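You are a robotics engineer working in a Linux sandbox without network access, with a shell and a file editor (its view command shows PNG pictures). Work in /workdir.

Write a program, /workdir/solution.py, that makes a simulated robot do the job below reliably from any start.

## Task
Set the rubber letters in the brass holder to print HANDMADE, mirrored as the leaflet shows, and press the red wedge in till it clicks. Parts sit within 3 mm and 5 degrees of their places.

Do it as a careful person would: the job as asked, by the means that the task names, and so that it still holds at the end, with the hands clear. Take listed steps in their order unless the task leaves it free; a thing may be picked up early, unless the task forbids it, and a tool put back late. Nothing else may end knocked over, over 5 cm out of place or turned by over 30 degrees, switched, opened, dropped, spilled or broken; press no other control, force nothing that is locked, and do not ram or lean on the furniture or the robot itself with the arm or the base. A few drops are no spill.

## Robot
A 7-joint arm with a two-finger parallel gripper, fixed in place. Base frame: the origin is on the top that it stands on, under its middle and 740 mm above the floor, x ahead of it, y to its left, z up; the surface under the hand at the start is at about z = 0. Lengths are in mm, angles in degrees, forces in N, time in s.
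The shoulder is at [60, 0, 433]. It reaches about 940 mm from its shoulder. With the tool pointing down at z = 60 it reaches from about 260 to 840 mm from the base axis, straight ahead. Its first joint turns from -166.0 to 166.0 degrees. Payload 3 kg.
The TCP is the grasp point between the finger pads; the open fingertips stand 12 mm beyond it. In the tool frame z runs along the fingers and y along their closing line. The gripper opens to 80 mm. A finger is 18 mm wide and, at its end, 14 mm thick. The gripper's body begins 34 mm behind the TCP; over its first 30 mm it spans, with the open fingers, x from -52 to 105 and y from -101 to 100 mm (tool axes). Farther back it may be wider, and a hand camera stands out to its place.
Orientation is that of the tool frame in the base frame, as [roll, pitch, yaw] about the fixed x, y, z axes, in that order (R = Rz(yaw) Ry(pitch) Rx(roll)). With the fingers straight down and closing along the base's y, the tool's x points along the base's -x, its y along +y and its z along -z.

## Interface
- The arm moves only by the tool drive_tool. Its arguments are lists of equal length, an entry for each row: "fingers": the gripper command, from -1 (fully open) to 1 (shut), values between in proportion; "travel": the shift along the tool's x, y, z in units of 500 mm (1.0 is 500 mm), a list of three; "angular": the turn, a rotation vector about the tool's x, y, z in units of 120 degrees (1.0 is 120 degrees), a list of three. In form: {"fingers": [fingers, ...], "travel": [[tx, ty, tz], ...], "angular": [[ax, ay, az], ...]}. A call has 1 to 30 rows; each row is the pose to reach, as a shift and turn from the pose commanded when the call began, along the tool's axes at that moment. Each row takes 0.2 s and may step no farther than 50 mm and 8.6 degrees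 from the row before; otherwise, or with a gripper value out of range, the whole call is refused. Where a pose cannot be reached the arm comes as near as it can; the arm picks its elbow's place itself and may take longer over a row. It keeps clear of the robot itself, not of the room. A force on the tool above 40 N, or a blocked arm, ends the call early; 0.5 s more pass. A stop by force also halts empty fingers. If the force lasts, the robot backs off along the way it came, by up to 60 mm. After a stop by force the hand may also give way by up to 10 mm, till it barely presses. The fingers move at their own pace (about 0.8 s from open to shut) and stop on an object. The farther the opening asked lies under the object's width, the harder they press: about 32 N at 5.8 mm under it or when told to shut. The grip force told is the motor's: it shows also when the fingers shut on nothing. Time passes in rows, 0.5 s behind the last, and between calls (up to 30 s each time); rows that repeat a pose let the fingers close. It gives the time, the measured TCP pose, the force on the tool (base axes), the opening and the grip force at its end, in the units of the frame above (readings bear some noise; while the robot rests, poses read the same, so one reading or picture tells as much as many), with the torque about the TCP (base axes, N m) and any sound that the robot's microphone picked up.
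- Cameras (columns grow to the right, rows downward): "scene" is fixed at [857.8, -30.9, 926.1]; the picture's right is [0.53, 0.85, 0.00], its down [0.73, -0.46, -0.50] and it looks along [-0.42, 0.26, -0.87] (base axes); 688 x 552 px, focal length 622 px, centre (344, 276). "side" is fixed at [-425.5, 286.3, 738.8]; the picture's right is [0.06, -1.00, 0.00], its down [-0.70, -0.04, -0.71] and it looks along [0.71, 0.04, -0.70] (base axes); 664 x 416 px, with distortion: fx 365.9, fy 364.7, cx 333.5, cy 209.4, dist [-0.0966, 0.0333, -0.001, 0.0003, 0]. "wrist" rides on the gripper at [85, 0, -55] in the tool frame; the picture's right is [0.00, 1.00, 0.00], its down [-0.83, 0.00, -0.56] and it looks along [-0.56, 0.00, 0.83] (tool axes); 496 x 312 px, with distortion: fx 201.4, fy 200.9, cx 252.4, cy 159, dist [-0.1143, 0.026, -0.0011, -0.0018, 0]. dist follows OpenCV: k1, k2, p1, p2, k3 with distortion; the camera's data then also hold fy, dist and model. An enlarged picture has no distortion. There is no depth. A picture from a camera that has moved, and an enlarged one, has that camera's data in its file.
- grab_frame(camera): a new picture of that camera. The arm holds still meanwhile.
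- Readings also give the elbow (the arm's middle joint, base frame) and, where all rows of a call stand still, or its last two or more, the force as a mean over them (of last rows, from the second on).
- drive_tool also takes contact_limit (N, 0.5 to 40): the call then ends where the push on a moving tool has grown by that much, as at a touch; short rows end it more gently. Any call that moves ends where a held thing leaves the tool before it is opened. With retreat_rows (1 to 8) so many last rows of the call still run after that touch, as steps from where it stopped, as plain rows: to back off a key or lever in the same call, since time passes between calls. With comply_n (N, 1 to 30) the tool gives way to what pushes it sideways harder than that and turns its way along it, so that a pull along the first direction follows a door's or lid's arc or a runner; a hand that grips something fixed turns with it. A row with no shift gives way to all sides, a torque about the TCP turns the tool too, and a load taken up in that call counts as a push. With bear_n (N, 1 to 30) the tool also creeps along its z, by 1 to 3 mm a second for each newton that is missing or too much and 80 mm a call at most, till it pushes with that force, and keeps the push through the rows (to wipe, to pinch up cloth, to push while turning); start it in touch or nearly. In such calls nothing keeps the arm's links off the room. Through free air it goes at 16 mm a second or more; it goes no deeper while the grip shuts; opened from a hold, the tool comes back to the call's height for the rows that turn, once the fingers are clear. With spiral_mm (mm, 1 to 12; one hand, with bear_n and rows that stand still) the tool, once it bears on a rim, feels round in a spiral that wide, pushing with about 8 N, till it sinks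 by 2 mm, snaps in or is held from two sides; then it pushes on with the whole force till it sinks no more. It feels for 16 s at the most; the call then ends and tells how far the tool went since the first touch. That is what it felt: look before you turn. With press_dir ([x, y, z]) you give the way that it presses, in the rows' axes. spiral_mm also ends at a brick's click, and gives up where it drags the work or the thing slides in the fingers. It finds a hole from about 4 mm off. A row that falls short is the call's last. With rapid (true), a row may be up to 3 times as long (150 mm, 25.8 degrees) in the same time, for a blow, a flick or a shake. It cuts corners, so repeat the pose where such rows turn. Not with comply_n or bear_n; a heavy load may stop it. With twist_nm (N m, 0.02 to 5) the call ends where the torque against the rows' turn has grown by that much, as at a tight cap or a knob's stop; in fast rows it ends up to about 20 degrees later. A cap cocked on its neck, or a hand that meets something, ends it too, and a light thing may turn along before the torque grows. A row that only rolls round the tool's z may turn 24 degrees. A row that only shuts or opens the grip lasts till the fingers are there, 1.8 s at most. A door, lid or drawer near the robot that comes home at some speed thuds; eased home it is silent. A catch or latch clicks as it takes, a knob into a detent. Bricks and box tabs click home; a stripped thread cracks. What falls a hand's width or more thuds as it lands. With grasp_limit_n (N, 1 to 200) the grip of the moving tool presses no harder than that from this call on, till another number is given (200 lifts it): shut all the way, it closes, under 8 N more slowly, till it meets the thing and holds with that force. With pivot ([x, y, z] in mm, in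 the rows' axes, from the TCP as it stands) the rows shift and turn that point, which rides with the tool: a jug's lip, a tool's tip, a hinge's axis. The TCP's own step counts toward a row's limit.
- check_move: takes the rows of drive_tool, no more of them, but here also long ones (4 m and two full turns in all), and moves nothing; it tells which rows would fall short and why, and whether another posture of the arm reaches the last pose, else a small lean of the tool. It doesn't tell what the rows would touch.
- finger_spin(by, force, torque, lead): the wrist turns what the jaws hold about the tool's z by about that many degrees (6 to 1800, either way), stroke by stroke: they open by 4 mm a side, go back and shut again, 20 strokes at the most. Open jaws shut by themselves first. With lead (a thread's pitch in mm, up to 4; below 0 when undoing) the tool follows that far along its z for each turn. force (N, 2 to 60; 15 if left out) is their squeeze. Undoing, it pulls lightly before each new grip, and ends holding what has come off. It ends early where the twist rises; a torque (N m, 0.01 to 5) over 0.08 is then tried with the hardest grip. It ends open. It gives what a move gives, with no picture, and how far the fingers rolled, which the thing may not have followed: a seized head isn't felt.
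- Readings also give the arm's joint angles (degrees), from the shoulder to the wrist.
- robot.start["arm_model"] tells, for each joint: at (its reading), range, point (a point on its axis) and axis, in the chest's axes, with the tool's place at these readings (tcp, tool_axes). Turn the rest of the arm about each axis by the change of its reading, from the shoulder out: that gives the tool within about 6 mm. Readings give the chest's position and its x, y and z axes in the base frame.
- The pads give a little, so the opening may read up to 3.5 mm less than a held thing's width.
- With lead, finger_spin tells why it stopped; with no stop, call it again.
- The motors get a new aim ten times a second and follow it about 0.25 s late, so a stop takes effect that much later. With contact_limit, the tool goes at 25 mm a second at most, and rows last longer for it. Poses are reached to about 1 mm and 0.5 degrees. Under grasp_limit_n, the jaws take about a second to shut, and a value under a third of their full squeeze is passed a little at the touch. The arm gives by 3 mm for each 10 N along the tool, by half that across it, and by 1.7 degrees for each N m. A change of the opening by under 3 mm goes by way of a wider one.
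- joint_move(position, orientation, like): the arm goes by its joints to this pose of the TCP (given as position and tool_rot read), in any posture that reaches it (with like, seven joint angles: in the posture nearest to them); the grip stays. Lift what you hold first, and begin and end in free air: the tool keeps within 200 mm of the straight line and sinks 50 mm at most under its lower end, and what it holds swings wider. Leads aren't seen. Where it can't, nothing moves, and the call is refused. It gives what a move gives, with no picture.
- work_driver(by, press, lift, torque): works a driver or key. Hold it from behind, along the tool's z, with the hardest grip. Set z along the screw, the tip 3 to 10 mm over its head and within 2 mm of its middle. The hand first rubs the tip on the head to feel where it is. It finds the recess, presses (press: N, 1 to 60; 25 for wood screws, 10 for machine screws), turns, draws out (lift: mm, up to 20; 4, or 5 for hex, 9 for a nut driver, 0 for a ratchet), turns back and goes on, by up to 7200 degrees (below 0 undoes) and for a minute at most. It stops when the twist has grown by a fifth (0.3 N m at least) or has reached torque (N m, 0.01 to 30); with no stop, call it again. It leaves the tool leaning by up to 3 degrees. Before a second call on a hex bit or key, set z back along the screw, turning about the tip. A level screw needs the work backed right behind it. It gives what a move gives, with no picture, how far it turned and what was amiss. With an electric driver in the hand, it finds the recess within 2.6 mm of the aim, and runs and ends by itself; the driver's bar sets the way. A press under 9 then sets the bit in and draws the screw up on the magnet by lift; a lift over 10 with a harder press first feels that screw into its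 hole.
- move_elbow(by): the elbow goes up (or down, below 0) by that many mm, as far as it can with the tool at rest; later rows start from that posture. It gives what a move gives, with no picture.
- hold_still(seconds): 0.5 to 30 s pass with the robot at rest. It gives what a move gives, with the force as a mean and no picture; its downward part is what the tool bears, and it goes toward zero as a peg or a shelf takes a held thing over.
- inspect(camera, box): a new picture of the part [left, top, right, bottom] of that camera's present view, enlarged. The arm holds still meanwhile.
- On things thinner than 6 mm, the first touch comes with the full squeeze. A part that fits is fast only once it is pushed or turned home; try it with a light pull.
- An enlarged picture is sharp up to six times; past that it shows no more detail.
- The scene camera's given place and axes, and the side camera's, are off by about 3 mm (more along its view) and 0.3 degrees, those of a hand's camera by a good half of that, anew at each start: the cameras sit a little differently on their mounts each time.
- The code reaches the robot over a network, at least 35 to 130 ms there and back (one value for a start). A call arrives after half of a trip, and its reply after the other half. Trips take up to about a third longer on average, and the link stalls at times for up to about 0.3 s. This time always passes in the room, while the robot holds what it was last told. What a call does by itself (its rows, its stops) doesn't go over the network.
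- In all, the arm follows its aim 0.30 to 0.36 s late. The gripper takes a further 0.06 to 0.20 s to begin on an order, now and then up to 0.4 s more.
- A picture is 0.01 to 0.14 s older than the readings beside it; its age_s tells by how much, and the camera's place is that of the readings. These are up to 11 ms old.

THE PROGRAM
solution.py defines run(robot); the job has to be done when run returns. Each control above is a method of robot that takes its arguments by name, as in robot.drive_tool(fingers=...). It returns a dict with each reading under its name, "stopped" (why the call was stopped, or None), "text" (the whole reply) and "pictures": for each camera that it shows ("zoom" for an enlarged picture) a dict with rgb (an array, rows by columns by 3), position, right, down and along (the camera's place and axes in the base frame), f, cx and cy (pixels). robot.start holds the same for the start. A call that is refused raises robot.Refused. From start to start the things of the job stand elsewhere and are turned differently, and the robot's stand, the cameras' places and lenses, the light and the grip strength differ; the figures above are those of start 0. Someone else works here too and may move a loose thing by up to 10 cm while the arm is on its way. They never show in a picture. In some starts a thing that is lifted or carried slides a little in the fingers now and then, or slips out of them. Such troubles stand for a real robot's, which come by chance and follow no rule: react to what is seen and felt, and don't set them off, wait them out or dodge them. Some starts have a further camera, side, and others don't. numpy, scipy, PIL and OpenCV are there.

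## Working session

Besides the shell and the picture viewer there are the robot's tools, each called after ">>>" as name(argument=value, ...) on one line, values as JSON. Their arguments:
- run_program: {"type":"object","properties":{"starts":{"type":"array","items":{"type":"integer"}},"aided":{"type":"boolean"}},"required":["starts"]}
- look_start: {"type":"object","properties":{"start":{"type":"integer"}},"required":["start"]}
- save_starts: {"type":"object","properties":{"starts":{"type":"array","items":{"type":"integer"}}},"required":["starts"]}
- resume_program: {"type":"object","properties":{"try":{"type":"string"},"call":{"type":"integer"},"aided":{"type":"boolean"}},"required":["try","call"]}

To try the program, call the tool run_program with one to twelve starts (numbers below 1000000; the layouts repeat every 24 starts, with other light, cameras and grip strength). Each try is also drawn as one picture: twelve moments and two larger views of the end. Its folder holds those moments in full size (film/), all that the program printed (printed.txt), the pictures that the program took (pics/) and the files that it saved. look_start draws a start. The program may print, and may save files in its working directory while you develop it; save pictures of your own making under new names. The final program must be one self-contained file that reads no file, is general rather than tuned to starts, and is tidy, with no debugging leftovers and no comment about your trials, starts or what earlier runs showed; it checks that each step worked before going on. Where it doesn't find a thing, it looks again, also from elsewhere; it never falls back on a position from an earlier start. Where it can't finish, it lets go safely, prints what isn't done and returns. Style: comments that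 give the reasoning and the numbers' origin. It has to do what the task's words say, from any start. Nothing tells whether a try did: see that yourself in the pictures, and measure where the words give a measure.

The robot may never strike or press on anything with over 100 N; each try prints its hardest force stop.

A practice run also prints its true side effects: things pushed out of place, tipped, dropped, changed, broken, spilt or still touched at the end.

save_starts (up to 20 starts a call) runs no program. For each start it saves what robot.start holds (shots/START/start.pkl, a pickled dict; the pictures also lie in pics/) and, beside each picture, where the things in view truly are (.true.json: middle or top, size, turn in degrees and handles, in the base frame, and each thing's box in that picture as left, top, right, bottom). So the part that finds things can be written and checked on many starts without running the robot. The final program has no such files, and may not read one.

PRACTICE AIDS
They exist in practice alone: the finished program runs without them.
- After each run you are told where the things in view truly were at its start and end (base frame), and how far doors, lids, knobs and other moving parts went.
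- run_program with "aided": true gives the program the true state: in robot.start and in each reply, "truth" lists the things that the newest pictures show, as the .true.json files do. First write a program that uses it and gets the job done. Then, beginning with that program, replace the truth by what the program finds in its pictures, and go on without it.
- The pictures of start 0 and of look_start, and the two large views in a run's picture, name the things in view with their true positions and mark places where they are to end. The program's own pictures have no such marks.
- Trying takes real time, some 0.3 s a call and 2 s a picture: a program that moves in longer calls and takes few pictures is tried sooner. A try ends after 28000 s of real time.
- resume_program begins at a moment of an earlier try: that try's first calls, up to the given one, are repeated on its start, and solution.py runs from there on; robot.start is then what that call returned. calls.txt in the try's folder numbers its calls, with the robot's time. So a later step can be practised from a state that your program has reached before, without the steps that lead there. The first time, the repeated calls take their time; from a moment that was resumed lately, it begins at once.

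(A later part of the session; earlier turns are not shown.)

```bash
cd /workdir; cat src/50_arm.py
```

```text
# ---------------------------------------------------------------------------------------------
# The arm, the hand and what they must keep clear of
# ---------------------------------------------------------------------------------------------

# The robot's own stand, measured in rectified pictures: the raised plate, its foot, the post on it
# with its head, and the arm's first links.
PLATE = box(np.eye(4), (-218, -133, 74), (149, 218, 101))
STAND = [PLATE, box(np.eye(4), (-90, -95, 0), (120, 95, 75)),
         box(shift(-165, 165), (-26, -26, 100), (26, 26, 880)),
         box(shift(-165, 165), (-80, -80, 880), (80, 80, 1100)),
         box(np.eye(4), (-95, -95, 100), (135, 95, 480))]

# The hand in the tool frame. Its body is 34 mm behind the TCP and widens towards the wrist; the
# camera is a 26 mm cube on a stalk, and a black box sits opposite. The sizes are the robot's data,
# refined by pictures and by touching the bench with the hand tilted.
CAMERA = shift(85, 0, -55) @ turn("y", -34.3) @ turn("z", 90)
HAND = np.vstack([skin((-22, -102, -60), (22, 102, -34), 15), skin((-33, -105, -150), (33, 105, -70), 22),
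                  skin((-52, -21, -90), (-22, 21, -43), 15),
                  apply(CAMERA, skin((-13, -13, -26), (13, 13, 0), 13)),
                  np.linspace((35, 0, -100), (90, 0, -66), 5)])
# A finger, from the middle of its pad: the tip, and the link that slants out to the hand.
FINGERTIP = 12
FINGER = [((-9, 0, -8), (9, 14, FINGERTIP)), ((-11, 3, -40), (11, 27, -14))]


def finger_points(opening):
    one = np.vstack([skin(*FINGER[0], 5), skin(*FINGER[1], 12)]) + (0, opening / 2, 0)
    return np.vstack([one, one * (1, -1, 1)])


def hand_boxes(opening):
    """What of the hand is in the camera's view."""
    sides = [turn("z", angle) @ shift(y=opening / 2) for angle in (0, 180)]
    parts = FINGER + [((-10, 2, -16), (10, 18, -6))]
    return [box(side, *part) for side in sides for part in parts] + [box(np.eye(4), (-23, -102, -60), (23, 102, -34))]


def riding(tools, points):
    """Points of the tool frame, for each of several tool poses."""
    tools = tools.astype(np.float32)
    return (tools[:, :3, :3] @ np.float32(points.T) + tools[:, :3, 3:]).transpose(0, 2, 1)


def least_gap(spots, obstacles, cap=60.0):
    """For each set of points, their least distance from the obstacles, up to a cap."""
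    low, high = spots.min(1), spots.max(1)
    gaps = np.full(len(spots), cap)
    for middle, half in obstacles:
        # Bounding boxes, in the obstacle's axes, pass over the sets that cannot be any nearer.
        over = np.abs(apply(inverse(middle), (low + high) / 2)) - (high - low) / 2 @ np.abs(middle[:3, :3]) - half
        near = length(np.maximum(over, 0)) <= np.maximum(gaps, 0)
        if near.any():
            gaps[near] = np.minimum(gaps[near], gap_to((middle, half), spots[near]).min(1))
    return gaps


def tool_down(yaw, tilt=0.0):
    """The tool's turn with its camera towards yaw; a tilt above 0 lifts the camera."""
    return turn("z", yaw) @ turn("x", 180) @ turn("y", tilt)


class Kinematics:
    """The arm's model from robot.start, for many postures at once."""

    def __init__(self, start):
        model, chest = start["arm_model"], np.array(start["chest position"], float)
        self.zero = np.array(model["at"], float)
        self.points = np.array(model["point"], float) + chest
        self.axes = np.array(model["axis"], float)
        self.axes /= length(self.axes)[:, None]
        self.tool = pose(np.array(model["tcp"]) + chest, np.array(model["tool_axes"], float).T)
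        # 6 degrees of each range are kept for corrections; the elbow stays well short of stretched.
        self.low, self.high = (np.array(model["range"], float) + (6, -6)).T
        self.low[3] = 38

    def forward(self, joints):
        """Tool poses, and each joint's point and axis."""
        joints = np.atleast_2d(joints)
        chain = np.tile(np.eye(4), (len(joints), 1, 1))
        link, points, axes = chain.copy(), [], []
        for point, axis, angle in zip(self.points, self.axes, (joints - self.zero).T):
            points.append(chain[:, :3, :3] @ point + chain[:, :3, 3])
            axes.append(chain[:, :3, :3] @ axis)
            link[:, :3, :3] = Rotation.from_rotvec(np.outer(angle, axis), degrees=True).as_matrix()
            link[:, :3, 3] = point - link[:, :3, :3] @ point
            chain = chain @ link
        return chain @ self.tool, np.stack(points, 1), np.stack(axes, 1)

    def solve(self, goals, swivel, aside):
        """Postures for tool poses with the elbow and the wrist turned about that far aside."""
        bearing = heading((goals[:, :3, 3] - self.points[0]).T)
        seeds = np.tile([0.0, 30, swivel, 120, aside, 25, 0], (len(goals), 1))
        seeds[:, 0] = bearing - swivel
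        seeds[:, 6] = (bearing - aside - heading(goals[:, :3, 1].T) + 90 + 225) % 360 - 225
        joints, reached = self.follow(goals, seeds, 30)
        return joints, reached & (np.abs(joints[:, 2]) < 58)  # beyond that the elbow hangs down

    def follow(self, goals, seeds, rounds=12):
        """Postures for tool poses near the given postures, and whether each was reached."""
        goals = np.reshape(goals, (-1, 4, 4))
        joints = seeds = np.broadcast_to(seeds, (len(goals), 7))
        for count in range(rounds):
            joints = np.clip(joints, self.low, self.high)
            tools, points, axes = self.forward(joints)
            # A lever of 300 mm makes shifts and turns (in radians) comparable.
            turns = goals[:, :3, :3] @ tools[:, :3, :3].transpose(0, 2, 1)
            error = np.hstack([(goals - tools)[:, :3, 3] / 300, Rotation.from_matrix(turns).as_rotvec()])
            slope = np.concatenate([np.cross(axes, tools[:, None, :3, 3] - points) / 300, axes], 2)
            # The spare joint goes to keeping the elbow where it was and all joints off their ends.
            pull = np.clip(joints, self.low + 12, self.high - 12) - joints
            pull = np.radians(pull + (seeds - joints) * (0, 0, 0.2, 0, 0.02, 0, 0)) * (count < rounds - 12)
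            for _ in range(2):
                solver = slope @ np.linalg.inv(slope.transpose(0, 2, 1) @ slope + 1e-3 * np.eye(6))
                step = pull + np.einsum("nij,nj->ni", solver, error - np.einsum("nij,ni->nj", slope, pull))
                slope[np.where(step < 0, joints <= self.low, joints >= self.high)] = 0
            joints = joints + np.degrees(step / np.maximum(1, np.abs(step).max(1, keepdims=True) / 0.3))
        return np.clip(joints, self.low, self.high), length(error) < 0.003

    def strain(self, joints):
        """A cost for postures with the elbow or the wrist turned aside, or a joint near its end."""
        to_end = np.minimum(joints - self.low, self.high - joints)
        return np.abs(joints) @ (0, 0, 0.3, 0, 0.08, 0, 0) + np.maximum(10 - to_end, 0).sum(-1)

    def balls(self, joints):
        """Balls that cover the wrist, the forearm and the elbow: their middles and radii."""
        tools, points, axes = self.forward(joints)
        wrist, forearm, sideways = points[:, 5], -axes[:, 4], axes[:, 5]
        balls = [(tools[:, :3, 3] - back * tools[:, :3, 2], 52) for back in (150, 200, 245)]
        # The forearm runs along its joint's axis, and comes to the wrist from one side.
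        balls += [(wrist + up * forearm + side * sideways, radius) for up, side, radius in
                  ((0, -10, 62), (0, 65, 65), (120, 70, 52), (220, 0, 63), (280, 0, 63), (335, 0, 63))]
        balls += [(points[:, 3] + side * axes[:, 3], 70) for side in (-50, 50)]
        middles, radii = zip(*balls)
        return np.stack(middles, 1), np.array(radii)


# How far the elbow and the wrist are turned aside. The elbow is up if it can be, and swings away
# from the post if it must. Close to the base only a wrist turned aside reaches down, and next to the
# wall only an elbow swung far out passes under the shelf.
POSTURES = [(0, 0), (30, 0), (-30, 0), (0, 70), (0, -70), (70, -110), (-70, 110)]


class Room:
    """The stand, the leaflet, the walls and the shelf. The frame is the leaflet's, square to the walls."""

    def __init__(self, kinematics, leaflet, frame):
        self.kinematics, self.frame = kinematics, frame
        self.sheet = box(leaflet @ turn("x", SHEET_SLOPE), (-SHEET_WIDTH / 2 - 3, -5, -STAND_DEPTH),
                         (SHEET_WIDTH / 2 + 3, SHEET_HEIGHT + 3, 6))
        # The bench ends at walls 200 mm behind the leaflet's edge and 750 mm to its right. A shelf on
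        # brackets, 590 mm up, comes as far forward as that edge. All are given 20 to 40 mm to spare.
        self.screens = STAND + [self.sheet]
        self.walls = [self.sheet, box(frame, (-2000, 180, 0), (2000, 600, 2000)),
                      box(frame, (710, -2000, 0), (1200, 600, 2000)),
                      box(frame, (-2000, -28, 570), (2000, 600, 900)),
                      box(frame, (-2000, 40, 490), (2000, 600, 600))]

    def on_bench(self, points, border=0):
        local = apply(inverse(self.frame), points)
        return ((np.abs(local[..., 0]) < 700 - border) & (local[..., 1] > -560 + border)
                & (local[..., 1] < 170 - border))

    def arm_gap(self, joints, floor=0):
        middles, radii = self.kinematics.balls(joints)
        gaps = [gap_to(obstacle, middles) for obstacle in self.walls + STAND[:-1]] + [middles[..., 2] - floor]
        column = gap_to(STAND[-1], middles[:, :5]) - radii[:5]  # the wrist against the first links
        return np.minimum((np.min(gaps, 0) - radii).min(1), column.min(1))

    def solve(self, goals, kinds=POSTURES):
        """Postures for tool poses, and whether each was reached with the arm in the clear."""
        goals = np.reshape(goals, (-1, 4, 4))
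        joints, good = np.zeros((len(goals), 7)), np.zeros(len(goals), bool)
        for swivel, aside in kinds:
            rest = ~good
            if rest.any():
                joints[rest], good[rest] = self.kinematics.solve(goals[rest], swivel, aside)
                good[rest] &= self.arm_gap(joints[rest]) > 10
        return joints, good

    def postures(self, goal):
        """Each kind of posture that reaches a tool pose."""
        found = (self.solve(goal, [kind]) for kind in POSTURES)
        return (joints[0] for joints, good in found if good[0])

    def free_gap(self, joints, body):
        """The room that postures leave on all sides, with all loose things counted 55 mm high."""
        tools = self.kinematics.forward(joints)[0]
        floor = box(np.eye(4), (-3000, -3000, -500), (3000, 3000, 55))
        spots = riding(tools, np.vstack([HAND, body]))
        return np.minimum(least_gap(spots, self.walls + STAND + [floor]), self.arm_gap(joints, 55))


EMPTY = 8  # fingers that shut farther than this hold nothing; the wedge's tip is the thinnest thing


class Stuck(Exception):
    """A step cannot be done."""


class Arm:
    """The robot's controls, in terms of poses."""

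    def __init__(self, robot):
        self.robot, self.kinematics = robot, Kinematics(robot.start)
        self.room = None
        self.reply, self.opening_asked = robot.start, 80.0
        self.load = None  # the box of what is held, in the tool frame
        self.drops = []  # the places where it slipped out
        self.mount, self.sounds = np.eye(4), []
        self.lens = View(robot.start["pictures"]["wrist"])

    @property
    def tool(self):
        angles = Rotation.from_euler("xyz", self.reply["tool_rot"], degrees=True)
        return pose(self.reply["position"], angles.as_matrix())

    @property
    def joints(self):
        return np.array(self.reply["joint angles"], float)

    def call(self, control, **arguments):
        """Works a control and keeps its readings; false if it was refused or stopped."""
        try:
            self.reply = control(**arguments)
        except self.robot.Refused:
            return False
        self.sounds += [line for line in self.reply["text"].splitlines() if line.startswith("heard")]
        if self.load is not None and self.reply["opening"] < EMPTY:
            self.load = None
            self.drops.append(self.tool[:3, 3])
        return not self.reply["stopped"]

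    def drive(self, steps, **options):
        """One call of drive_tool; each row is a shift and a rotation vector in the tool's axes."""
        steps = np.atleast_2d(steps).astype(float)
        return self.call(self.robot.drive_tool, fingers=[float(1 - self.opening_asked / 40)] * len(steps),
                         travel=(steps[:, :3] / 500).tolist(), angular=(steps[:, 3:] / 120).tolist(), **options)

    def move(self, goal, row=25.0, **options):
        """A straight move in rows of that length; false if it was stopped on the way."""
        while True:
            step = step_of(inverse(self.tool) @ goal)
            rows = int(max(1, np.ceil(length(step[:3]) / row), np.ceil(length(step[3:]) / 6)))
            if not self.drive(np.outer(np.arange(1, min(rows, 30) + 1) / rows, step), **options):
                return False
            if rows <= 30:
                return True

    def settle(self, goal, within=0.35):
        """Trims the pose. The joints have about 0.5 mm of play, so full corrections would overshoot."""
        for _ in range(5):
            step = step_of(inverse(self.tool) @ goal)
            if length(step[:2]) < within and abs(step[2]) < 2 * within and length(step[3:]) < 0.5:
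                break
            self.drive(step * (0.6 if length(step[:3]) < 2 else 1.0))

    def grip(self, opening):
        self.opening_asked = float(np.clip(opening, 0, 80))
        self.drive(np.zeros(6))
        self.drive(np.zeros((2, 6)))
        return self.reply["opening"]

    def body(self):
        """Points on the fingers and on what they hold."""
        fingers = finger_points(self.reply["opening"])
        if self.load is None:
            return fingers
        return np.vstack([fingers, apply(self.load[0], skin(-self.load[1], self.load[1], 10))])

    def route(self, end):
        """Postures that lead to a posture through free air, or None."""
        begin, body = self.joints, self.body()
        ends = self.kinematics.forward([begin, end])[0][:, :3, 3]
        end_gaps = self.room.free_gap(np.array([begin, end]), body)

        def free(a, b):
            line = np.linspace(a, b, int(np.abs(b - a).max() / 3) + 3)
            spots = self.kinematics.forward(line)[0][:, :3, 3]
            # What slips out over the plate or beyond the bench would be out of reach.
            beyond = (gap_to(PLATE, spots * (1, 1, 0) + 90 * UP) < 0) | ~self.room.on_bench(spots)
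            if self.load is not None and beyond[1:].any():
                return False
            # An end of the way may itself be tight, as next to the plate; from there it has to open up.
            wanted = (end_gaps - 3 + 0.06 * length(spots[:, None] - ends)).min(1).clip(None, 20)
            return (self.room.free_gap(line, body) > wanted).all()

        if free(begin, end):
            return [end]
        # Detours: over each end, higher and at a middling distance from the shoulder.
        shoulder = self.kinematics.points[0] * (1, 1, 0)

        def over(joints):
            tool = self.kinematics.forward(joints)[0][0]
            out = (tool[:3, 3] - shoulder) * (1, 1, 0)
            goals = [pose(shoulder + out / length(out) * radius + (0, 0, z)) @ tool_down(heading(out) + 180)
                     for z in (160, 240, 320) for radius in (np.clip(length(out), 330, 620), 400, 320)]
            upright, reached = self.room.solve(goals)
            upright = upright[reached]
            turned = upright.copy()
            turned[:, 6] = joints[6]
            lifted, reached = self.kinematics.follow([shift(z=z) @ tool for z in (50, 110, 200)], joints)
            return [q for q in [*lifted[reached], *turned, *upright] if free(joints, q)]

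        def span(way):
            return length(np.diff(way, axis=0)).sum()

        def shortened(way):
            """The postures after the first, without those that can be cut off."""
            reach = next(k for k in range(len(way) - 1, 0, -1) if k == 1 or free(way[0], way[k]))
            return [way[reach]] + (shortened(way[reach:]) if reach < len(way) - 1 else [])

        ways = [[[joints]] + [[joints, q] for q in over(joints)] for joints in (begin, end)]
        for out, back in sorted(itertools.product(*ways), key=lambda pair: span(pair[0] + pair[1][::-1])):
            if free(out[-1], back[-1]):
                return out[1:] + back[::-1]
        # Failing that, the ways from both ends grow by chance steps till two of them meet.
        chance = np.random.default_rng(0)
        for side in (0, 1) * 300:
            way = ways[side][chance.integers(len(ways[side]))]
            step = chance.normal(0, 12, 7) + chance.uniform(0, 0.3) * ((end, begin)[side] - way[-1])
            way = way + [np.clip(way[-1] + step, self.kinematics.low, self.kinematics.high)]
            if abs(way[-1][2]) < 70 and free(*way[-2:]):
                ways[side].append(way)
                other = min(ways[1 - side], key=lambda other: length(other[-1] - way[-1]))
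                if free(way[-1], other[-1]):
                    out, back = (other, way) if side else (way, other)
                    return shortened(out + back[::-1])
        return None

    def swing(self, end):
        """Goes along the straight line in joint space to a posture; false if it was stopped."""
        before = self.reply
        tools = self.kinematics.forward(np.linspace(self.joints, end, 31))[0]
        angles = Rotation.from_matrix(tools[-1, :3, :3]).as_euler("xyz", degrees=True)
        done = self.call(self.robot.joint_move, position=tools[-1, :3, 3].tolist(),
                         orientation=angles.tolist(), like=end.tolist())
        if self.reply is not before:
            return done
        # Close to the robot's stand joint_move is refused, while rows still go there.
        return (self.drive([step_of(inverse(self.tool) @ tool) for tool in tools[1:]], contact_limit=8)
                and apart(self.tool, tools[-1])[0] < 10)

    def travel(self, end):
        """Goes to a posture through free air; false if there is no way or the move was stopped."""
        way = self.route(end)
        for target in way or []:
            begin = self.joints
            # Short legs keep the arm on the line in joint space that was checked.
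            legs = int(np.ceil(max(np.abs(target - begin)[:6].max() / 40, abs(target - begin)[6] / 120, 1)))
            if not all(map(self.swing, np.linspace(begin, target, legs + 1)[1:])):
                return False
        return way is not None

    def look_from(self, point, distance, elevations, azimuths=range(0, 360, 20)):
        """Takes the hand camera to the nearest free place that has the point in plain view."""
        goals, costs = [], []
        for azimuth, (rank, elevation), aside, farther in itertools.product(
                azimuths, enumerate(elevations), (0, -20), (1, 1.3)):
            eye = apply(turn("z", azimuth) @ turn("y", -elevation), (distance * farther, 0, 0)) + point
            # With the tool straight down the camera looks down at 56 degrees.
            goals.append(pose(eye) @ tool_down(azimuth, elevation - 56 + aside) @ pose(-CAMERA[:3, 3]))
            costs.append(60 * rank + 200 * (farther - 1))
        goals = np.array(goals)
        joints, good = self.room.solve(goals)
        good &= self.room.free_gap(joints, self.body()) > 12
        good &= ~hidden(self.room.screens, (goals @ CAMERA)[:, :3, 3], np.asarray(point, float), 2)
        costs = np.array(costs) + length((joints - self.joints) * (1, 1, 1, 1, 1, 1, 0.5))
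        order = np.argsort(costs)
        return any(self.travel(joints[i]) for i in order[good[order]][:4])

    def camera(self):
        """The hand camera as it stands now, for aiming."""
        riders = hand_boxes(self.reply["opening"]) + ([] if self.load is None else [self.load])
        self.lens.pose = self.tool @ CAMERA @ self.mount
        self.lens.screens = moved(self.tool, riders) + (self.room.screens if self.room else [])
        return self.lens

    def view(self, picture):
        view = View(picture, self.mount)
        view.screens = self.camera().screens
        return view

    def frame(self):
        return self.view(self.robot.grab_frame(camera="wrist")["pictures"]["wrist"])

    def zoom(self, points, border):
        """An enlarged picture of these points, with that many mm round them; None if out of view."""
        lens, points = self.camera(), np.atleast_2d(points)
        if not lens.shows(points.mean(0), 4):
            return None
        rays = apply(inverse(lens.pose), points)
        pixels = cv2.projectPoints(rays, np.zeros(3), np.zeros(3), lens.K, lens.dist)[0][:, 0]
        half = (pixels.max(0) - pixels.min(0)) / 2 + border * lens.scale(points.mean(0))
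        half = lens.size * np.clip((half / lens.size).max(), 1 / 12, 0.49)  # sharp up to six times
        middle = np.clip((pixels.max(0) + pixels.min(0)) / 2, half, lens.size - half)
        edges = [int(round(value)) for value in (*(middle - half), *(middle + half))]
        return self.view(self.robot.inspect(camera="wrist", box=edges)["pictures"]["zoom"])
```

```bash
cd /workdir; cat src/60_bench.py
```

```text
# ---------------------------------------------------------------------------------------------
# What is where on the bench
# ---------------------------------------------------------------------------------------------

class Bench:
    """All that the hand camera and the fingers have told of the bench, and the looks that tell it."""

    CELL = 4.0

    def __init__(self, arm):
        self.arm, self.room = arm, arm.room
        self.holder, self.placed, self.loose = None, [], []
        self.doubts = []  # points where something warm was seen but not made out
        self.bumps = []  # boxes where a finger met something unseen, such as a board's edge
        self.lost = apply(self.room.frame, (0, -220, 0))  # where a search begins
        self.chart = self.room.frame @ shift(-700, -560)
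        self.bare = np.zeros((180, 350), bool)
        self.cells = apply(self.chart, np.mgrid[0:1, 0:180, 0:350][::-1, 0].transpose(1, 2, 0) * self.CELL)

    def boxes(self, but=None):
        things = [piece.box for piece in self.placed + self.loose if piece is not but]
        return things + ([] if self.holder is None else moved(self.holder, HOLDER_BOXES))

    def obstacles(self, but=None):
        doubts = [box(pose(at * (1, 1, 0)), (-14, -14, 0), (14, 14, 45)) for at in self.doubts]
        return self.boxes(but) + self.bumps + doubts

    def is_bare(self, points):
        column, row, _ = np.moveaxis((apply(inverse(self.chart), points) / self.CELL).round().astype(int), -1, 0)
        return self.bare[row.clip(0, self.bare.shape[0] - 1), column.clip(0, self.bare.shape[1] - 1)]

    def chart_bare(self, view):
        """Adds the bare bench in a view: smooth ground with a patch 90 mm wide, which no board has."""
        flat = view.flatten(blur(np.log(view.rgb.mean(-1) + 12), 0.8), self.chart, self.CELL, self.bare.shape[::-1])
        # A board's edge changes the brightness by 45 per cent within two cells; soft shadows by far less.
        smooth = np.hypot(*np.gradient(flat)) < 0.06
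        smooth &= view.shows(self.cells, 3) & (length(self.cells - view.eye) < 600)
        smooth[smooth] = ~hidden(view.screens, view.eye, self.cells[smooth], 2)
        room = cv2.distanceTransform(np.pad(smooth, 1).astype(np.uint8), cv2.DIST_L2, 5)[1:-1, 1:-1] * self.CELL
        patches = cv2.connectedComponents((room > 9).astype(np.uint8))[1]
        self.bare |= np.isin(patches, patches[room > 45])

    def blobs(self, view, warm):
        """The middles and areas of warm things on the bench that nothing known accounts for."""
        rows, columns = np.nonzero(warm)
        ground = view.on_plane(np.c_[columns, rows], np.zeros(3))
        new = self.room.on_bench(ground) & (length(ground - view.eye) < 620)
        new[new] = ~hidden(view.screens + self.boxes(), view.eye, ground[new], 4)
        left = np.zeros(warm.shape, np.uint8)
        left[rows[new], columns[new]] = 1
        _, _, sizes, middles = cv2.connectedComponentsWithStats(cv2.morphologyEx(left, cv2.MORPH_OPEN, np.ones((3, 3))))
        spots = view.on_plane(middles[1:], 15 * UP)
        areas = [size / view.scale(spot) ** 2 for size, spot in zip(sizes[1:, cv2.CC_STAT_AREA], spots)]
        # The smallest face that a piece can show, the wedge's head, has 300 mm2.
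        return sorted([entry for entry in zip(areas, spots) if entry[0] > 170], key=lambda entry: -entry[0])

    def look(self, pieces=True):
        """Takes a picture from where the hand is and brings the list of things up to date."""
        view = self.arm.frame()
        self.chart_bare(view)
        warm = warmth(view) > 0.2

        def cold(spots, but=None):
            """The share of these points that is in plain view and isn't warm."""
            plain = view.shows(spots, 3) & (length(spots - view.eye) < 560)
            plain &= ~hidden(view.screens + [p.box for p in self.placed + self.loose if p is not but],
                             view.eye, spots, 2)
            return (plain & (sample(warm.astype(np.float32), view.project(spots)[None])[0] < 0.5)).mean()

        for piece in [p for p in self.loose if cold(apply(p.pose, p.shape.vertices * 0.5), p) > 0.6]:
            self.loose.remove(piece)
            self.lost = piece.centre
        self.doubts = [at for at in self.doubts if cold(at + corners((-5, -5, -5), (5, 5, 5))) < 0.6]
        if self.holder is not None and cold(apply(self.holder, skin((-90, -13, 20), (90, 13, 20), 13))) > 0.1:
            self.spot_holder(view, self.holder[:3, 3])
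        examined, refitted = [], []
        while True:
            fresh = [(area, at) for area, at in self.blobs(view, warm)
                     if all(length(at - other) > 15 for other in examined)]
            if not fresh:
                return view
            area, at = fresh[0]
            # Next to a known piece it may be that piece, shifted or misjudged.
            beside = [p for p in self.loose if length((p.centre - at)[:2]) < 35 and p not in refitted]
            if beside:
                refitted.append(beside[0])
                self.see(beside[0])
                continue
            examined.append(at)
            # A piece shows 1300 mm2 at the most, the holder 8800.
            if not (area > 2000 and self.spot_holder(view, at)) and pieces:
                self.examine(at, 8 + 0.35 * np.sqrt(area))

    def close_up(self, points, border, but=None):
        view = self.arm.zoom(points, border)
        if view is not None:
            view.screens += self.boxes(but)
        return view

    def examine(self, at, radius, levels=(2,)):
        """Makes out the thing at a point in an enlarged picture."""
        view = self.close_up(at, radius + 22)
        found = [] if view is None else candidates(view, at, radius, levels)
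        self.doubts = [other for other in self.doubts if length(other - at) > 25]
        if not found or found[0][0] < GOOD_FIT:
            self.doubts.append(at)
            return
        _, shape, T = found[0]
        bare = self.is_bare(T[:3, 3] + rectangle(26, 26, 0)).sum() > 2
        piece = Piece(shape, T, ON_HOLDER if levels[0] in ON_HOLDER else ON_BENCH[:1] if bare else ON_BENCH)
        piece.note(view, T)
        self.loose.append(piece)

    def see(self, piece):
        """Refits a piece from where the hand is; it is struck off if it is missing from a plain view."""
        view = self.close_up(piece.centre, 32, piece)
        shown = 0 if view is None else in_view(view, piece.shape, piece.pose)
        found = shown > 0.4 and piece.refit(view)
        if shown > 0.7 and not found:
            self.loose.remove(piece)
            self.doubts.append(piece.centre)
            self.lost = piece.centre
        return found

    def study(self, piece):
        """Looks at a piece from the sides that tell what it is and how it is turned."""
        piece.studied = True
        lying = piece.shape is LETTER and abs(piece.pose[2, 2]) < 0.7
        facing = heading(piece.pose[:3, 2] if lying else -piece.pose[:3, 1])
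        for sides in ((0, 180) if piece.name else (0,), (180,), (90, 270)):
            azimuths = [facing + side + off for side in sides for off in (-30, 0, 30)]
            if piece.oriented or piece not in self.loose:
                return
            if self.arm.look_from(piece.centre, 190, (45, 58), azimuths):
                self.see(piece)

    def set_holder(self, T):
        for piece in self.placed:
            piece.pose = T @ inverse(self.holder) @ piece.pose
        self.holder = T

    def holder_view(self, T, points, loose=True):
        view = self.arm.zoom(apply(T, points), 10)
        if view is not None:
            view.screens += [piece.box for piece in self.loose if loose]
            view.screens += [(T @ inverse(self.holder) @ piece.pose, piece.shape.half) for piece in self.placed]
        return view

    def spot_holder(self, view, near):
        """Takes the large warm thing near a point for the holder, if it fits and shows its mark."""
        T, score = match_holder(view, near)
        for end in (T, T @ turn("z", 180)) if score > 0.35 else ():
            zoom = self.holder_view(end, HOLDER.vertices * (1.1, 1, 1), loose=False)
            found = zoom and fit_holder(zoom, end, 2)
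            if found is not None and mark_seen(zoom, found):
                self.set_holder(found)
                # What was made out where the holder now proves to be was the holder or its row.
                footprint = box(found, (-104, -26, -50), (104, 26, 80))
                self.loose = [piece for piece in self.loose if gap_to(footprint, piece.centre) > 0]
                self.doubts = [at for at in self.doubts if gap_to(footprint, at) > 10]
                return True
        return False

    def track_holder(self):
        """Refits the holder, which is loose, about its last pose; false if it doesn't show there."""
        lens, spots = self.arm.camera(), skin((-108, -22, 0), (108, 22, 25), 22)
        spots = spots[lens.shows(apply(self.holder, spots)) & ~hidden(lens.screens, lens.eye, apply(self.holder, spots))]
        zoom = self.holder_view(self.holder, spots) if len(spots) else None
        found = zoom and fit_holder(zoom, self.holder, 1)
        if found is None:
            return False
        # An end's steps show as parallel edges 3 to 4 mm apart, and one may pass for another. So a
        # slide along the holder that is under 5 mm counts only in part, and not at all seen from an end.
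        eye, slide = apply(inverse(found), zoom.eye), apply(inverse(found), self.holder[:3, 3])[0]
        doubt = 0 if abs(slide) > 5 else 1 if abs(eye[0]) > abs(eye[1]) else 0.6
        self.set_holder(found @ shift(doubt * slide))
        return True

    def calibrate(self):
        """Solves for the hand camera's place and the holder's, from far and near looks round it."""
        views, ends = [], [rectangle(20, 22, 15) + (x, 0, 0) for x in (-80, 80)]
        facing = heading(self.holder[:3, 0])
        for azimuth, distance, aim in ((0, 150, 70), (90, 260, 0), (180, 150, -70), (270, 260, 0)):
            if self.arm.look_from(apply(self.holder, (aim, 0, 15)), distance, (55, 70),
                                  [facing + azimuth + off for off in (-25, 0, 25)]):
                parts = [ends[aim > 0] * (1, 1.6, 1)] if aim else [HOLDER.vertices] + ends
                views += [self.holder_view(self.holder, part) for part in parts]
        views, T, mount = [view for view in views if view is not None], self.holder, self.arm.mount
        for reaches in ((7, 5, 3, 2, 1.4, 1), (3, 2, 1.4, 1, 0.8, 0.6)):
            T, share, mount = fit(views, HOLDER, T, FLAT, reaches=reaches, mount=mount)
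        if share > 0.55:
            self.holder, self.arm.mount = T, mount
        return share > 0.55

    def look_at_holder(self, sides, x=0.0, distance=190, elevations=(56, 45, 68)):
        """Measures the holder from one of these sides, counted from its red end; false if it isn't there."""
        # Seen square on, the errors at its two sides cancel.
        azimuths = [[heading(self.holder[:3, 0]) + side + off for side in sides for off in offs]
                    for offs in ((0,), (-25, 25))]
        if not any(self.arm.look_from(apply(self.holder, (x, 0, 25)), distance, elevations, each) for each in azimuths):
            return False
        if self.track_holder():
            return True
        self.look(pieces=False)
        return False

    def find_holder(self, end=1):
        """Measures the holder, first from its red (1) or its plain end (-1); searches if it has gone."""
        looks = [((90 - 90 * end,), 45 * end), ((90, 270), 0), ((90 + 90 * end,), -45 * end),
                 (range(0, 360, 60), 0, 280)]
        for _ in range(3):
            last = self.holder
            if last is not None and any(self.look_at_holder(*look) for look in looks):
                return
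            near = self.lost if last is None else last[:3, 3]
            if not self.search(near, lambda: self.holder is not last, pieces=False):
                break
        raise Stuck("the holder was not found")

    def search(self, near, done, radius=2000, pieces=True):
        """Looks over the bench within reach, from a point outwards, till done() holds.

        The second round looks from lower down, to see under the plate's edge and behind things.
        """
        spots = self.cells[4::8, 4::8].reshape(-1, 3) + 15 * UP
        spots = spots[(length((spots - self.arm.kinematics.points[0])[:, :2]) < 900) & (length(spots - near) < radius)
                      & (gap_to(PLATE, spots + 75 * UP) > -10) & (gap_to(self.room.sheet, spots) > 8)]
        for elevations in ((75, 60, 45), (42, 55)):
            unseen = spots
            while len(unseen) and not done():
                crowd = (length(unseen[:, None] - unseen) < 150).sum(1)
                aim = unseen[np.argmax(crowd - length(unseen - near) / 9)]
                seen = length(unseen - aim) < 60
                if self.arm.look_from(aim, 330, elevations):
                    view = self.look(pieces)
                    seen |= (view.shows(unseen, 15) & (length(unseen - view.eye) < 520)
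                             & ~hidden(view.screens, view.eye, unseen, 8))
                unseen = unseen[~seen]
        return done()

    def search_holder(self):
        """Looks for a piece that fell into or onto the holder, where its tint doesn't give it away."""
        if not self.look_at_holder((90, 270), 0, 220, (60, 45)):
            return
        doubts, known = list(self.doubts), list(self.loose)
        for x in range(-80, 100, 27):
            filled = any(length(apply(self.holder, (x, 0, 27)) - piece.centre) < 11 for piece in self.placed)
            self.examine(apply(self.holder, (x, 0, 55 if filled else 28)), 20, ON_HOLDER[2:] if filled else ON_HOLDER[:2])
        # Among so many edges a wrong pose may fit too, but not from two sides.
        for piece in [piece for piece in self.loose if piece not in known]:
            aside = heading(piece.looks[0][0].eye - piece.centre) + np.array([-100, -70, 70, 100])
            if self.arm.look_from(piece.centre, 190, (58, 45), aside) and self.see(piece) and len(piece.looks) < 2:
                self.loose.remove(piece)
        self.doubts = doubts

    def missing(self):
        """The names of the pieces that are still needed and not known."""
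        needed = collections.Counter(name for name, _ in STEPS[len(self.placed):])
        return needed - collections.Counter(piece.name for piece in self.loose)

    def unread(self):
        """The letters that have to be stood up to be read. The spare ones all stand upright."""
        return [piece for piece in self.loose if piece.name is None and piece.pose[2, 2] < 0.9]

    def take_stock(self):
        """Looks till all pieces still needed are known: where one was lost, in the holder, everywhere."""
        visited, near = [], self.lost * (1, 1, 0)

        def complete():
            while self.missing():
                unnamed = [piece for piece in self.loose if not (piece.name or piece.studied)]
                doubts = [at for at in self.doubts if all(length(at - other) > 25 for other in visited)]
                if unnamed:
                    self.study(unnamed[0])
                elif sum(self.missing().values()) <= len(self.unread()):
                    break
                elif doubts:
                    visited.append(min(doubts, key=lambda at: length(at - self.arm.tool[:3, 3])))
                    self.clear_doubt(visited[-1])
                else:
                    return False
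            return True

        if not self.search(near, complete, 130):
            if length(near - self.holder[:3, 3]) < 250 and self.arm.drops:
                self.search_holder()
            if not self.search(near, complete):
                self.search_holder()

    def clear_doubt(self, at):
        """Looks closely at what wasn't made out, from up to three sides."""
        for azimuths in (range(0, 360, 20), *(range(first, first + 90, 20) for first in (0, 120, 240))):
            if any(length(at - other) < 25 for other in self.doubts) and self.arm.look_from(at, 200, (65, 50), azimuths):
                self.look()

    def seated(self, step):
        """The piece of a step, if it shows from where the hand is in its slot and rightly turned; else None."""
        name, slot = STEPS[step]
        shape, T = WEDGE if name == "wedge" else LETTER, self.holder @ slot
        view = self.arm.zoom(T[:3, 3] + 10 * UP, 28)
        if view is None:
            return None
        view.screens += [each for each in self.boxes() if length((each[0] - T)[:2, 3]) > 9]

        def fitted(x):
            found, share = fit([view], shape, T @ shift(x), (3, 0.3, 0.3, 0.5, 1, 0.5), T[:3, :3],
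                               (1.5, 1.5, 1, 0.7, 0.5))
            piece = Piece(shape, found, ON_HOLDER)
            piece.note(view, found)
            return piece, share

        # A glyph's strokes run 3 mm inside the block's edges and may pass for them. So the fit begins
        # from several places along the channel, and the one counts where the glyph reads best.
        piece, share = max(map(fitted, (0, 1.5, -1.5, 3)), key=lambda found: found[0].vote + found[1])
        # The job allows 3 mm and 5 degrees. The wedge pushes the row together, so it ends far nearer.
        distance, angle = apart(T, piece.pose)
        return piece if share > 0.5 and piece.name == name and distance < 3 and angle < 3 else None

    def find_seated(self, step):
        """Looks for the seated piece of a step from where the hand is, then from two other sides."""
        for sides in ((245, 295), (90, 0, 180)):
            piece = self.seated(step)
            if piece:
                return piece
            self.look_at_holder(sides, STEPS[step][1][0, 3])
        return self.seated(step)

    def check_row(self):
        """Checks the row from its labels' side. From the first fault on, its pieces count as loose."""
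        for step in range(len(self.placed)):
            if step % 3 == 0:  # one look serves three pieces
                self.look_at_holder((270,), STEPS[step][1][0, 3] + 20, 190, (45, 56))
            if not self.find_seated(step):
                for piece in self.placed[step:]:
                    piece.put(piece.pose, ON_HOLDER)
                self.placed, self.loose = self.placed[:step], self.loose + self.placed[step:]
                return False
        return True
```

```bash
cd /workdir; cat src/70_plan.py
```

```text
# ---------------------------------------------------------------------------------------------
# Choosing grips and places
# ---------------------------------------------------------------------------------------------

PAD = np.mgrid[-8:9:2.0, 0:1, -7:12:2.0].reshape(3, -1).T  # the pad's face, in cells of 4 mm2
PLAY = 12  # the fingers open by this much more than a piece is wide
LOW, HIGH = 28, 72  # the fingers are clear of a piece 28 mm back; at 72 mm all is clear of the parts

# How the closing line may be turned from square to a piece, about the upright and out of the level.
# A lean of 29 degrees reaches the farthest before the hand's end comes down on the bench.
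SQUARE = [(0, 0)]
SKEWED = [(skew, 0) for skew in (15, -15, 30, -30, 45)]
LEANING = list(itertools.product((0, 15, -15), (15, -15, 29, -29)))

# A way leads from a pose into free air: shifts from that pose, and the posture at the last of them.
Way = collections.namedtuple("Way", "shifts joints")
Grip = collections.namedtuple("Grip", "held width way askew")
Place = collections.namedtuple("Place", "pose way in_slot")


def grips(shape, T, turns=SQUARE):
    """Ways to hold a piece, for each closing line: its width, and tool poses with tilts and costs.

    The fingers close across two faces, or askew to them, and the hand tilts about the closing line.
    """
    faces, axes = ConvexHull(shape.vertices).equations, np.vstack([np.eye(3), -np.eye(3)])
    for across in axes[np.abs(axes @ T[2, :3]) < 0.6]:
        down = min(axes[axes @ across == 0], key=lambda axis: axis @ T[2, :3])
        square = pose(rot=np.c_[np.cross(across, down), across, down])
        half = np.abs(square[:3, :3].T @ shape.half)
        offsets = [(u, 0, w - half[2]) for u in (0, 2, -2, 4, -4, 6, -6, 9, -9, 12, -12, 15, -15)
                   for w in range(-7, 8, 2) if abs(u) < half[0]]
        tilts = np.repeat([-40, -30, -20, -10, 0, 10, 20, 30, 40, 45, 50], len(offsets))
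        tools = np.tile(np.eye(4), (len(tilts), 1, 1))
        tools[:, :3, :3] = Rotation.from_rotvec(np.outer(tilts, (0, 1, 0)), degrees=True).as_matrix()
        tools[:, :3, 3] = np.resize(offsets, (len(tilts), 3))
        sides = shape.vertices @ across
        pads = [riding(square @ tools, PAD + (0, y, 0)) for y in (sides.min() + 0.5, sides.max() - 0.5)]
        area = 4.0 * np.all([(faces[:, :3] @ pad.transpose(0, 2, 1) + faces[:, 3:]).max(1) < 0 for pad in pads], 0).sum(1)
        # The hand's body and its camera must not touch the piece either.
        good = (area > 60) & (least_gap(riding(square @ tools, HAND[HAND[:, 2] > -61]),
                                        [(np.eye(4), shape.half)], 8.0) > 6)
        costs = 4000 / np.maximum(area, 1) + 0.2 * np.abs(tilts) + 0.2 * np.abs(tools[:, 0, 3])
        for skew, lean in turns:
            frame = square @ turn("z", skew) @ turn("x", lean)
            # A lean lifts one finger, which still has to reach over the piece's edge.
            keep = good & (area > 6 * abs(lean))
            yield (2 * np.abs(frame[:3, 1]) @ shape.half, T @ frame @ tools[keep], tilts[keep],
                   costs[keep] + 0.3 * (abs(skew) + abs(lean)))


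def resting(shape, rest, at=np.zeros(3), yaw=0.0):
    """The pose of a shape that rests on the bench."""
    return pose(at * (1, 1, 0) - UP * apply(rest, shape.vertices)[:, 2].min()) @ turn("z", yaw) @ rest


def rests_for(piece):
    """The rests to set a piece down in: upright if the grip allows; else lying, for another go.

    The wedge stands on a narrow tip and falls over at 4 degrees to its slope. Let go 1.2 degrees
    to the other side, it rocks back that far; so it is set down in the middle between the two.
    """
    if piece.shape is WEDGE:
        return turn("y", 1.4), [rest for rest, _ in RESTS[WEDGE] if abs(rest[2, 2]) < 0.9]
    return np.eye(4), [turn("y", 90) @ turn("z", roll) for roll in range(0, 360, 90)]


class Planner:
    """Weighs grips and places by how much room they leave. All costs are on one scale."""

    def __init__(self, bench):
        self.bench, self.arm, self.room = bench, bench.arm, bench.room
        self.kinematics = self.arm.kinematics
        self.failures = []  # tool poses where a move or a grip has failed

    def crowding(self, tools, openings, obstacles=None, level=0.0, least=1.2):
        """A cost for each tool pose for being near things; infinite under the least gap.

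        Where the bench isn't known to be bare there may be a board, with rims up to 18 mm. With no
        obstacles given, the pose is weighed as if on an endless bare bench.
        """
        tools = np.reshape(tools, (-1, 4, 4))
        fingers = riding(tools, np.vstack([finger_points(opening) for opening in openings]))
        hand = riding(tools, HAND)
        heights, things = hand[..., 2].copy(), []
        if obstacles is not None:
            low = heights < 40
            heights[low] -= 18 * ~self.bench.is_bare(hand[low])
            things = obstacles + STAND + self.room.walls
        finger_gap = np.minimum(least_gap(fingers, things, 15.0), fingers[..., 2].min(1) - level)
        # The hand's points are far enough apart for a corner to reach 3 mm between them.
        hand_gap = np.minimum(least_gap(hand, things, 40.0) - 3, heights.min(1))
        # A pose that has failed once is dear, and one that has failed twice is out.
        failed = sum(np.exp(-(length(hand - apply(failure, HAND)).max(1) / 25) ** 2)
                     for failure in self.failures if obstacles is not None)
        free = (finger_gap > least) & (hand_gap > least) & (failed < 1.3)
        costs = 20 / np.maximum(finger_gap, 0.1) + 60 / np.maximum(hand_gap, 0.1) + 30 * failed
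        return np.where(free, costs, np.inf)

    def way_out(self, tool, joints, width, obstacles, load, straight=False):
        """A way from a tool pose into free air, both with open fingers and with the load; or None.

        It is straight up if it can be; else it first leads back, and away from the plate or the wall.
        """
        spots = apply(load[0], skin(-load[1], load[1], 7))
        lowest = apply(tool, np.vstack([HAND, finger_points(width), spots]))[:, 2].min()
        across, back, at = tool[:3, 1], -tool[:3, 2], tool[:3, 3] * (1, 1, 0) + 90 * UP
        away = np.array([gap_to(PLATE, at + step) - gap_to(PLATE, at - step) for step in np.eye(3)]) * (1, 1, 0)
        asides = [[far * way] for far in (50, 100) for way in (away / (length(away) + 1e-9), -self.room.frame[:3, 1])]
        ways = itertools.product((UP, back, back * (1, 1, 0) + 0.2 * UP), [[]] + asides)
        for first, aside in [(UP, [])] if straight else ways:
            first = first - across * (first @ across)
            shifts = list(np.cumsum([LOW * first / length(first)] + aside, 0))
            shifts += [shifts[-1] + UP * max(HIGH - lowest - shifts[-1][2], 15)]
            line = np.vstack([np.linspace(a, b, 6) for a, b in zip([np.zeros(3)] + shifts, shifts)])
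            tools = np.array([pose(step) @ tool for step in line])
            if (np.isinf(self.crowding(tools, [width + PLAY], obstacles + moved(tool, [load]), least=0.2)).any()
                    or least_gap(riding(tools, spots), obstacles + STAND + self.room.walls)[1:].min() < -2.5):
                continue
            postures, reached = self.kinematics.follow(tools, joints, 20)
            if (reached.all() and np.abs(np.diff(postures, axis=0)).max() < 20
                    and self.room.arm_gap(postures).min() > 5):
                return Way(shifts, postures[-1])
        return None

    def slot_place(self, piece, held, width, slot, least):
        """The slot as a place for a piece held so, or None. It is entered from straight above."""
        target, obstacles = self.bench.holder @ slot, self.bench.obstacles(piece)
        tool = target @ inverse(held)
        if abs(held[1, 1]) < 0.98 or np.isinf(self.crowding(tool, [width, width + PLAY], obstacles, least=least)[0]):
            return None
        for joints in self.room.postures(tool):
            way = self.way_out(tool, joints, width, obstacles, (held, piece.shape.half), straight=True)
            if way:
                return Place(target, way, True)
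        return None

    def spots(self, piece):
        """Bare spots where the hand can work from all sides, the roomiest first.

        Where the piece has been before comes last: had that spot served, it wouldn't be moved again.
        """
        room = cv2.distanceTransform(self.bench.bare.astype(np.uint8), cv2.DIST_L2, 5)[::7, ::7] * self.bench.CELL
        spots, room = self.bench.cells[::7, ::7][room > 20], room[room > 20]
        reach = length((spots - self.kinematics.points[0])[:, :2])
        # The hand reaches 105 mm to each side; tilted, it and the wrist reach 250 mm out.
        to_things = least_gap(spots[:, None] + 10 * UP, self.bench.obstacles(piece), 130.0)
        to_walls = least_gap(spots[:, None] + 90 * UP, STAND + self.room.walls, 280.0)
        good = (reach > 360) & (reach < 740) & self.room.on_bench(spots, 60) & (to_things > 55) & (to_walls > 135)
        costs = (0.25 * (length(spots - piece.centre) + length(spots - self.bench.holder[:3, 3]))
                 + 0.3 * np.abs(reach - 540) - room.clip(0, 90) - to_things - 0.7 * to_walls
                 + 500 * (length(spots[:, None] - np.array(piece.sites)).min(1) < 70))
        return spots[good][np.argsort(costs[good])][:90]

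    def next_grips(self, piece, rest):
        """The grip that stands a piece up from a lying rest where nothing is in the way, if any."""
        lying, upright = resting(piece.shape, rest), resting(piece.shape, rests_for(piece)[0])
        options = []
        for width, tools, _, costs in grips(piece.shape, lying) if abs(rest[2, 2]) < 0.7 else []:
            costs = costs + self.crowding(tools, [width]) + self.crowding(upright @ inverse(lying) @ tools, [width])
            options += [(cost, inverse(tool) @ lying) for cost, tool in zip(costs, tools) if np.isfinite(cost)]
        return [held for _, held in sorted(options, key=lambda entry: entry[0])[:1]]

    def bench_place(self, piece, held, width, rest, joints, least):
        """A bare spot to set a piece down in a rest, with room to take it up again; or None."""
        if np.isinf(self.crowding(resting(piece.shape, rest) @ inverse(held), [width], least=least)[0]):
            return None
        spots, obstacles = self.spots(piece), self.bench.obstacles(piece)
        helds = self.next_grips(piece, rest) + [held]
        for first in range(0, len(spots), 15):
            targets = np.array([resting(piece.shape, rest, at, yaw)
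                                for at in spots[first:first + 15] for yaw in range(0, 360, 24)])
            costs = sum(self.crowding(targets @ inverse(each), [width + PLAY], obstacles, least=least) for each in helds)
            for each in helds:
                targets, costs = targets[np.isfinite(costs)], costs[np.isfinite(costs)]
                postures, reached = self.room.solve(targets @ inverse(each))
                costs = np.where(reached, costs + self.kinematics.strain(postures), np.inf)
            costs += 0.1 * length(postures - joints)
            for target in [targets[i] for i in np.argsort(costs) if reached[i]][:5]:
                tools = target @ np.linalg.inv(helds)
                ways = [self.way_out(tool, posture, width, obstacles, (each, piece.shape.half))
                        for tool, posture, each in zip(tools, self.room.solve(tools)[0], helds)]
                if all(ways):
                    return Place(target, ways[-1], False)
        return None

    def spot_free(self, piece, grip, place):
        """Whether a place on the bench still suits, after a look at it and at the piece in the hand."""
        obstacles = self.bench.obstacles(piece)
        room = self.crowding(place.pose @ inverse(grip.held), [grip.width + PLAY], obstacles, least=0.2)
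        return np.isfinite(room[0]) and least_gap(place.pose[None, None, :3, 3], obstacles)[0] > 30

    def place(self, piece, grip, slot):
        """Where the piece in the hand goes: to its slot, or else down on the bench; None if nowhere."""
        upright, lying = rests_for(piece)
        place = slot is not None and not grip.askew and self.slot_place(piece, grip.held, grip.width, slot, 0.2)
        lying.sort(key=lambda rest: -rest[2, :3] @ piece.pose[2, :3])
        for rest in [upright] + lying + [pose(rot=piece.pose[:3, :3])]:
            place = place or self.bench_place(piece, grip.held, grip.width, rest, self.arm.joints, 0.5)
        return place or None

    def grip(self, piece, slot):
        """The best grip for the farthest aim that a piece can be taken to in one go, or None."""
        obstacles = self.bench.obstacles(piece)
        (upright, lying), present = rests_for(piece), pose(rot=piece.pose[:3, :3])
        aims = [[None]] * (slot is not None) + [[upright], lying, [present]]
        for turns in (SQUARE, SKEWED, LEANING):
            lines = []
            for width, tools, tilts, costs in grips(piece.shape, piece.pose, turns):
                costs = costs + self.crowding(tools, [width, width + PLAY], obstacles, piece.level)
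                # At the end of the reach every millimetre towards the shoulder counts.
                costs += 2 * np.maximum(length(tools[:, :3, 3] - self.kinematics.points[0]) - 900, 0)
                free = np.isfinite(costs)
                if free.any():
                    lines.append((width, tools[free], tilts[free], costs[free]))
            for rests in aims if turns is SQUARE else [[present]]:
                grip = self.grip_for(piece, lines, rests, slot, turns is not SQUARE)
                if grip:
                    return grip
        return None

    def grip_for(self, piece, lines, rests, slot, askew):
        """The best of these grips that also fits at one of the rests; no rest stands for the slot."""
        obstacles, options = self.bench.obstacles(piece), []
        for (width, tools, tilts, costs), rest in itertools.product(lines, rests):
            target = self.bench.holder @ slot if rest is None else resting(piece.shape, rest)
            ends = target @ inverse(piece.pose) @ tools
            if abs(ends[0, 2, 1]) > 0.6 or (rest is None and abs(ends[0, :3, 1] @ target[:3, 1]) < 0.98):
                continue
            costs = costs + self.crowding(ends, [width, width + PLAY], obstacles if rest is None else None)
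            for tilt in np.unique(tilts[np.isfinite(costs)]):
                i = np.argmin(np.where(tilts == tilt, costs, np.inf))
                options.append((costs[i], width, tools[i], ends[i], rest))
        if not options:
            return None
        costs, _, tools, ends, _ = zip(*options)
        postures, reached = self.room.solve(tools)
        costs = costs + self.kinematics.strain(postures) + 0.02 * length(postures - self.arm.joints)
        if rests[0] is None:
            finals, there = self.room.solve(ends)
            costs, reached = costs + self.kinematics.strain(finals), reached & there
        for i in [i for i in np.argsort(costs) if reached[i]][:12]:
            _, width, tool, _, rest = options[i]
            held = inverse(tool) @ piece.pose
            way = self.way_out(tool, postures[i], width, obstacles, (held, piece.shape.half))
            if way and (self.slot_place(piece, held, width, slot, 1.2) if rest is None else
                        self.bench_place(piece, held, width, rest, way.joints, 1.2)):
                return Grip(held, width, way, askew)
        return None

    def blockers(self, slot):
        """The loose pieces where a piece and the fingers round it go down to a slot."""
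        at = self.bench.holder @ shift(slot[0, 3])
        zone = [box(at, (-9, -9, 9), (22, 9, 100)), box(at, (-14, -44, 27), (18, 44, 100))]
        return [piece for piece in self.bench.loose
                if least_gap(apply(piece.pose, skin(-piece.shape.half, piece.shape.half, 5))[None], zone)[0] < 0]

    def slots_roomy(self, holder):
        """Whether the stand, the walls and the arm's reach leave the hand 5 mm at each empty slot."""
        slots = [slot for _, slot in STEPS[len(self.bench.placed):]]
        tools = np.array([holder @ slot @ shift(z=14) @ tool_down(yaw, tilt)
                          for slot in slots for yaw in (0, 180) for tilt in (-15, 0, 15, 30)])
        good = np.isfinite(self.crowding(tools, [20 + PLAY], [], least=5))
        if good.reshape(len(slots), -1).any(1).all():
            good[good] = self.room.solve(tools[good])[1]
        return good.reshape(len(slots), -1).any(1).all()

    def holder_drag(self):
        """The shortest free drag that gives all slots room: a grip on the holder's walls, and the shift."""
        bench, holder = self.bench, self.bench.holder
        outline = apply(holder, skin((-100, -22, 5), (100, 22, 5), 8))
        footprint = box(holder, (-100, -22, 0), (100, 22, 25))
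        others = [piece.box for piece in bench.loose] + STAND + self.room.walls
        tools = np.array([holder @ shift(x, 0, 24) @ tool_down(yaw, tilt)
                          for x in (0, 30, -30, 60, -60) for tilt in (0, 15) for yaw in (0, 180)])
        tools = tools[np.isfinite(self.crowding(tools, [38 + PLAY], bench.obstacles()))]
        for far, angle in itertools.product((15, 30, 45, 70, 100), range(0, 360, 30)):
            drag = apply(turn("z", angle), (far, 0, 0))
            swept = np.vstack([outline + drag * share for share in np.linspace(0, 1, 5)])
            # The chart has no bare cells right next to the holder's own edges.
            if (least_gap(swept[None], others)[0] < 5 or not bench.is_bare(swept[gap_to(footprint, swept) > 22]).all()
                    or not self.slots_roomy(pose(drag) @ holder)):
                continue
            for tool in tools[np.isfinite(self.crowding(pose(drag) @ tools, [38 + PLAY], others))]:
                for joints in self.room.postures(tool):
                    postures, reached = self.kinematics.follow(
                        [pose(step) @ tool for step in (drag, drag + HIGH * UP, HIGH * UP)], joints, 20)
                    if reached.all():
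                        return Grip(inverse(tool) @ holder, 38, Way([LOW * UP, HIGH * UP], postures[-1]), False), drag
        return None
```

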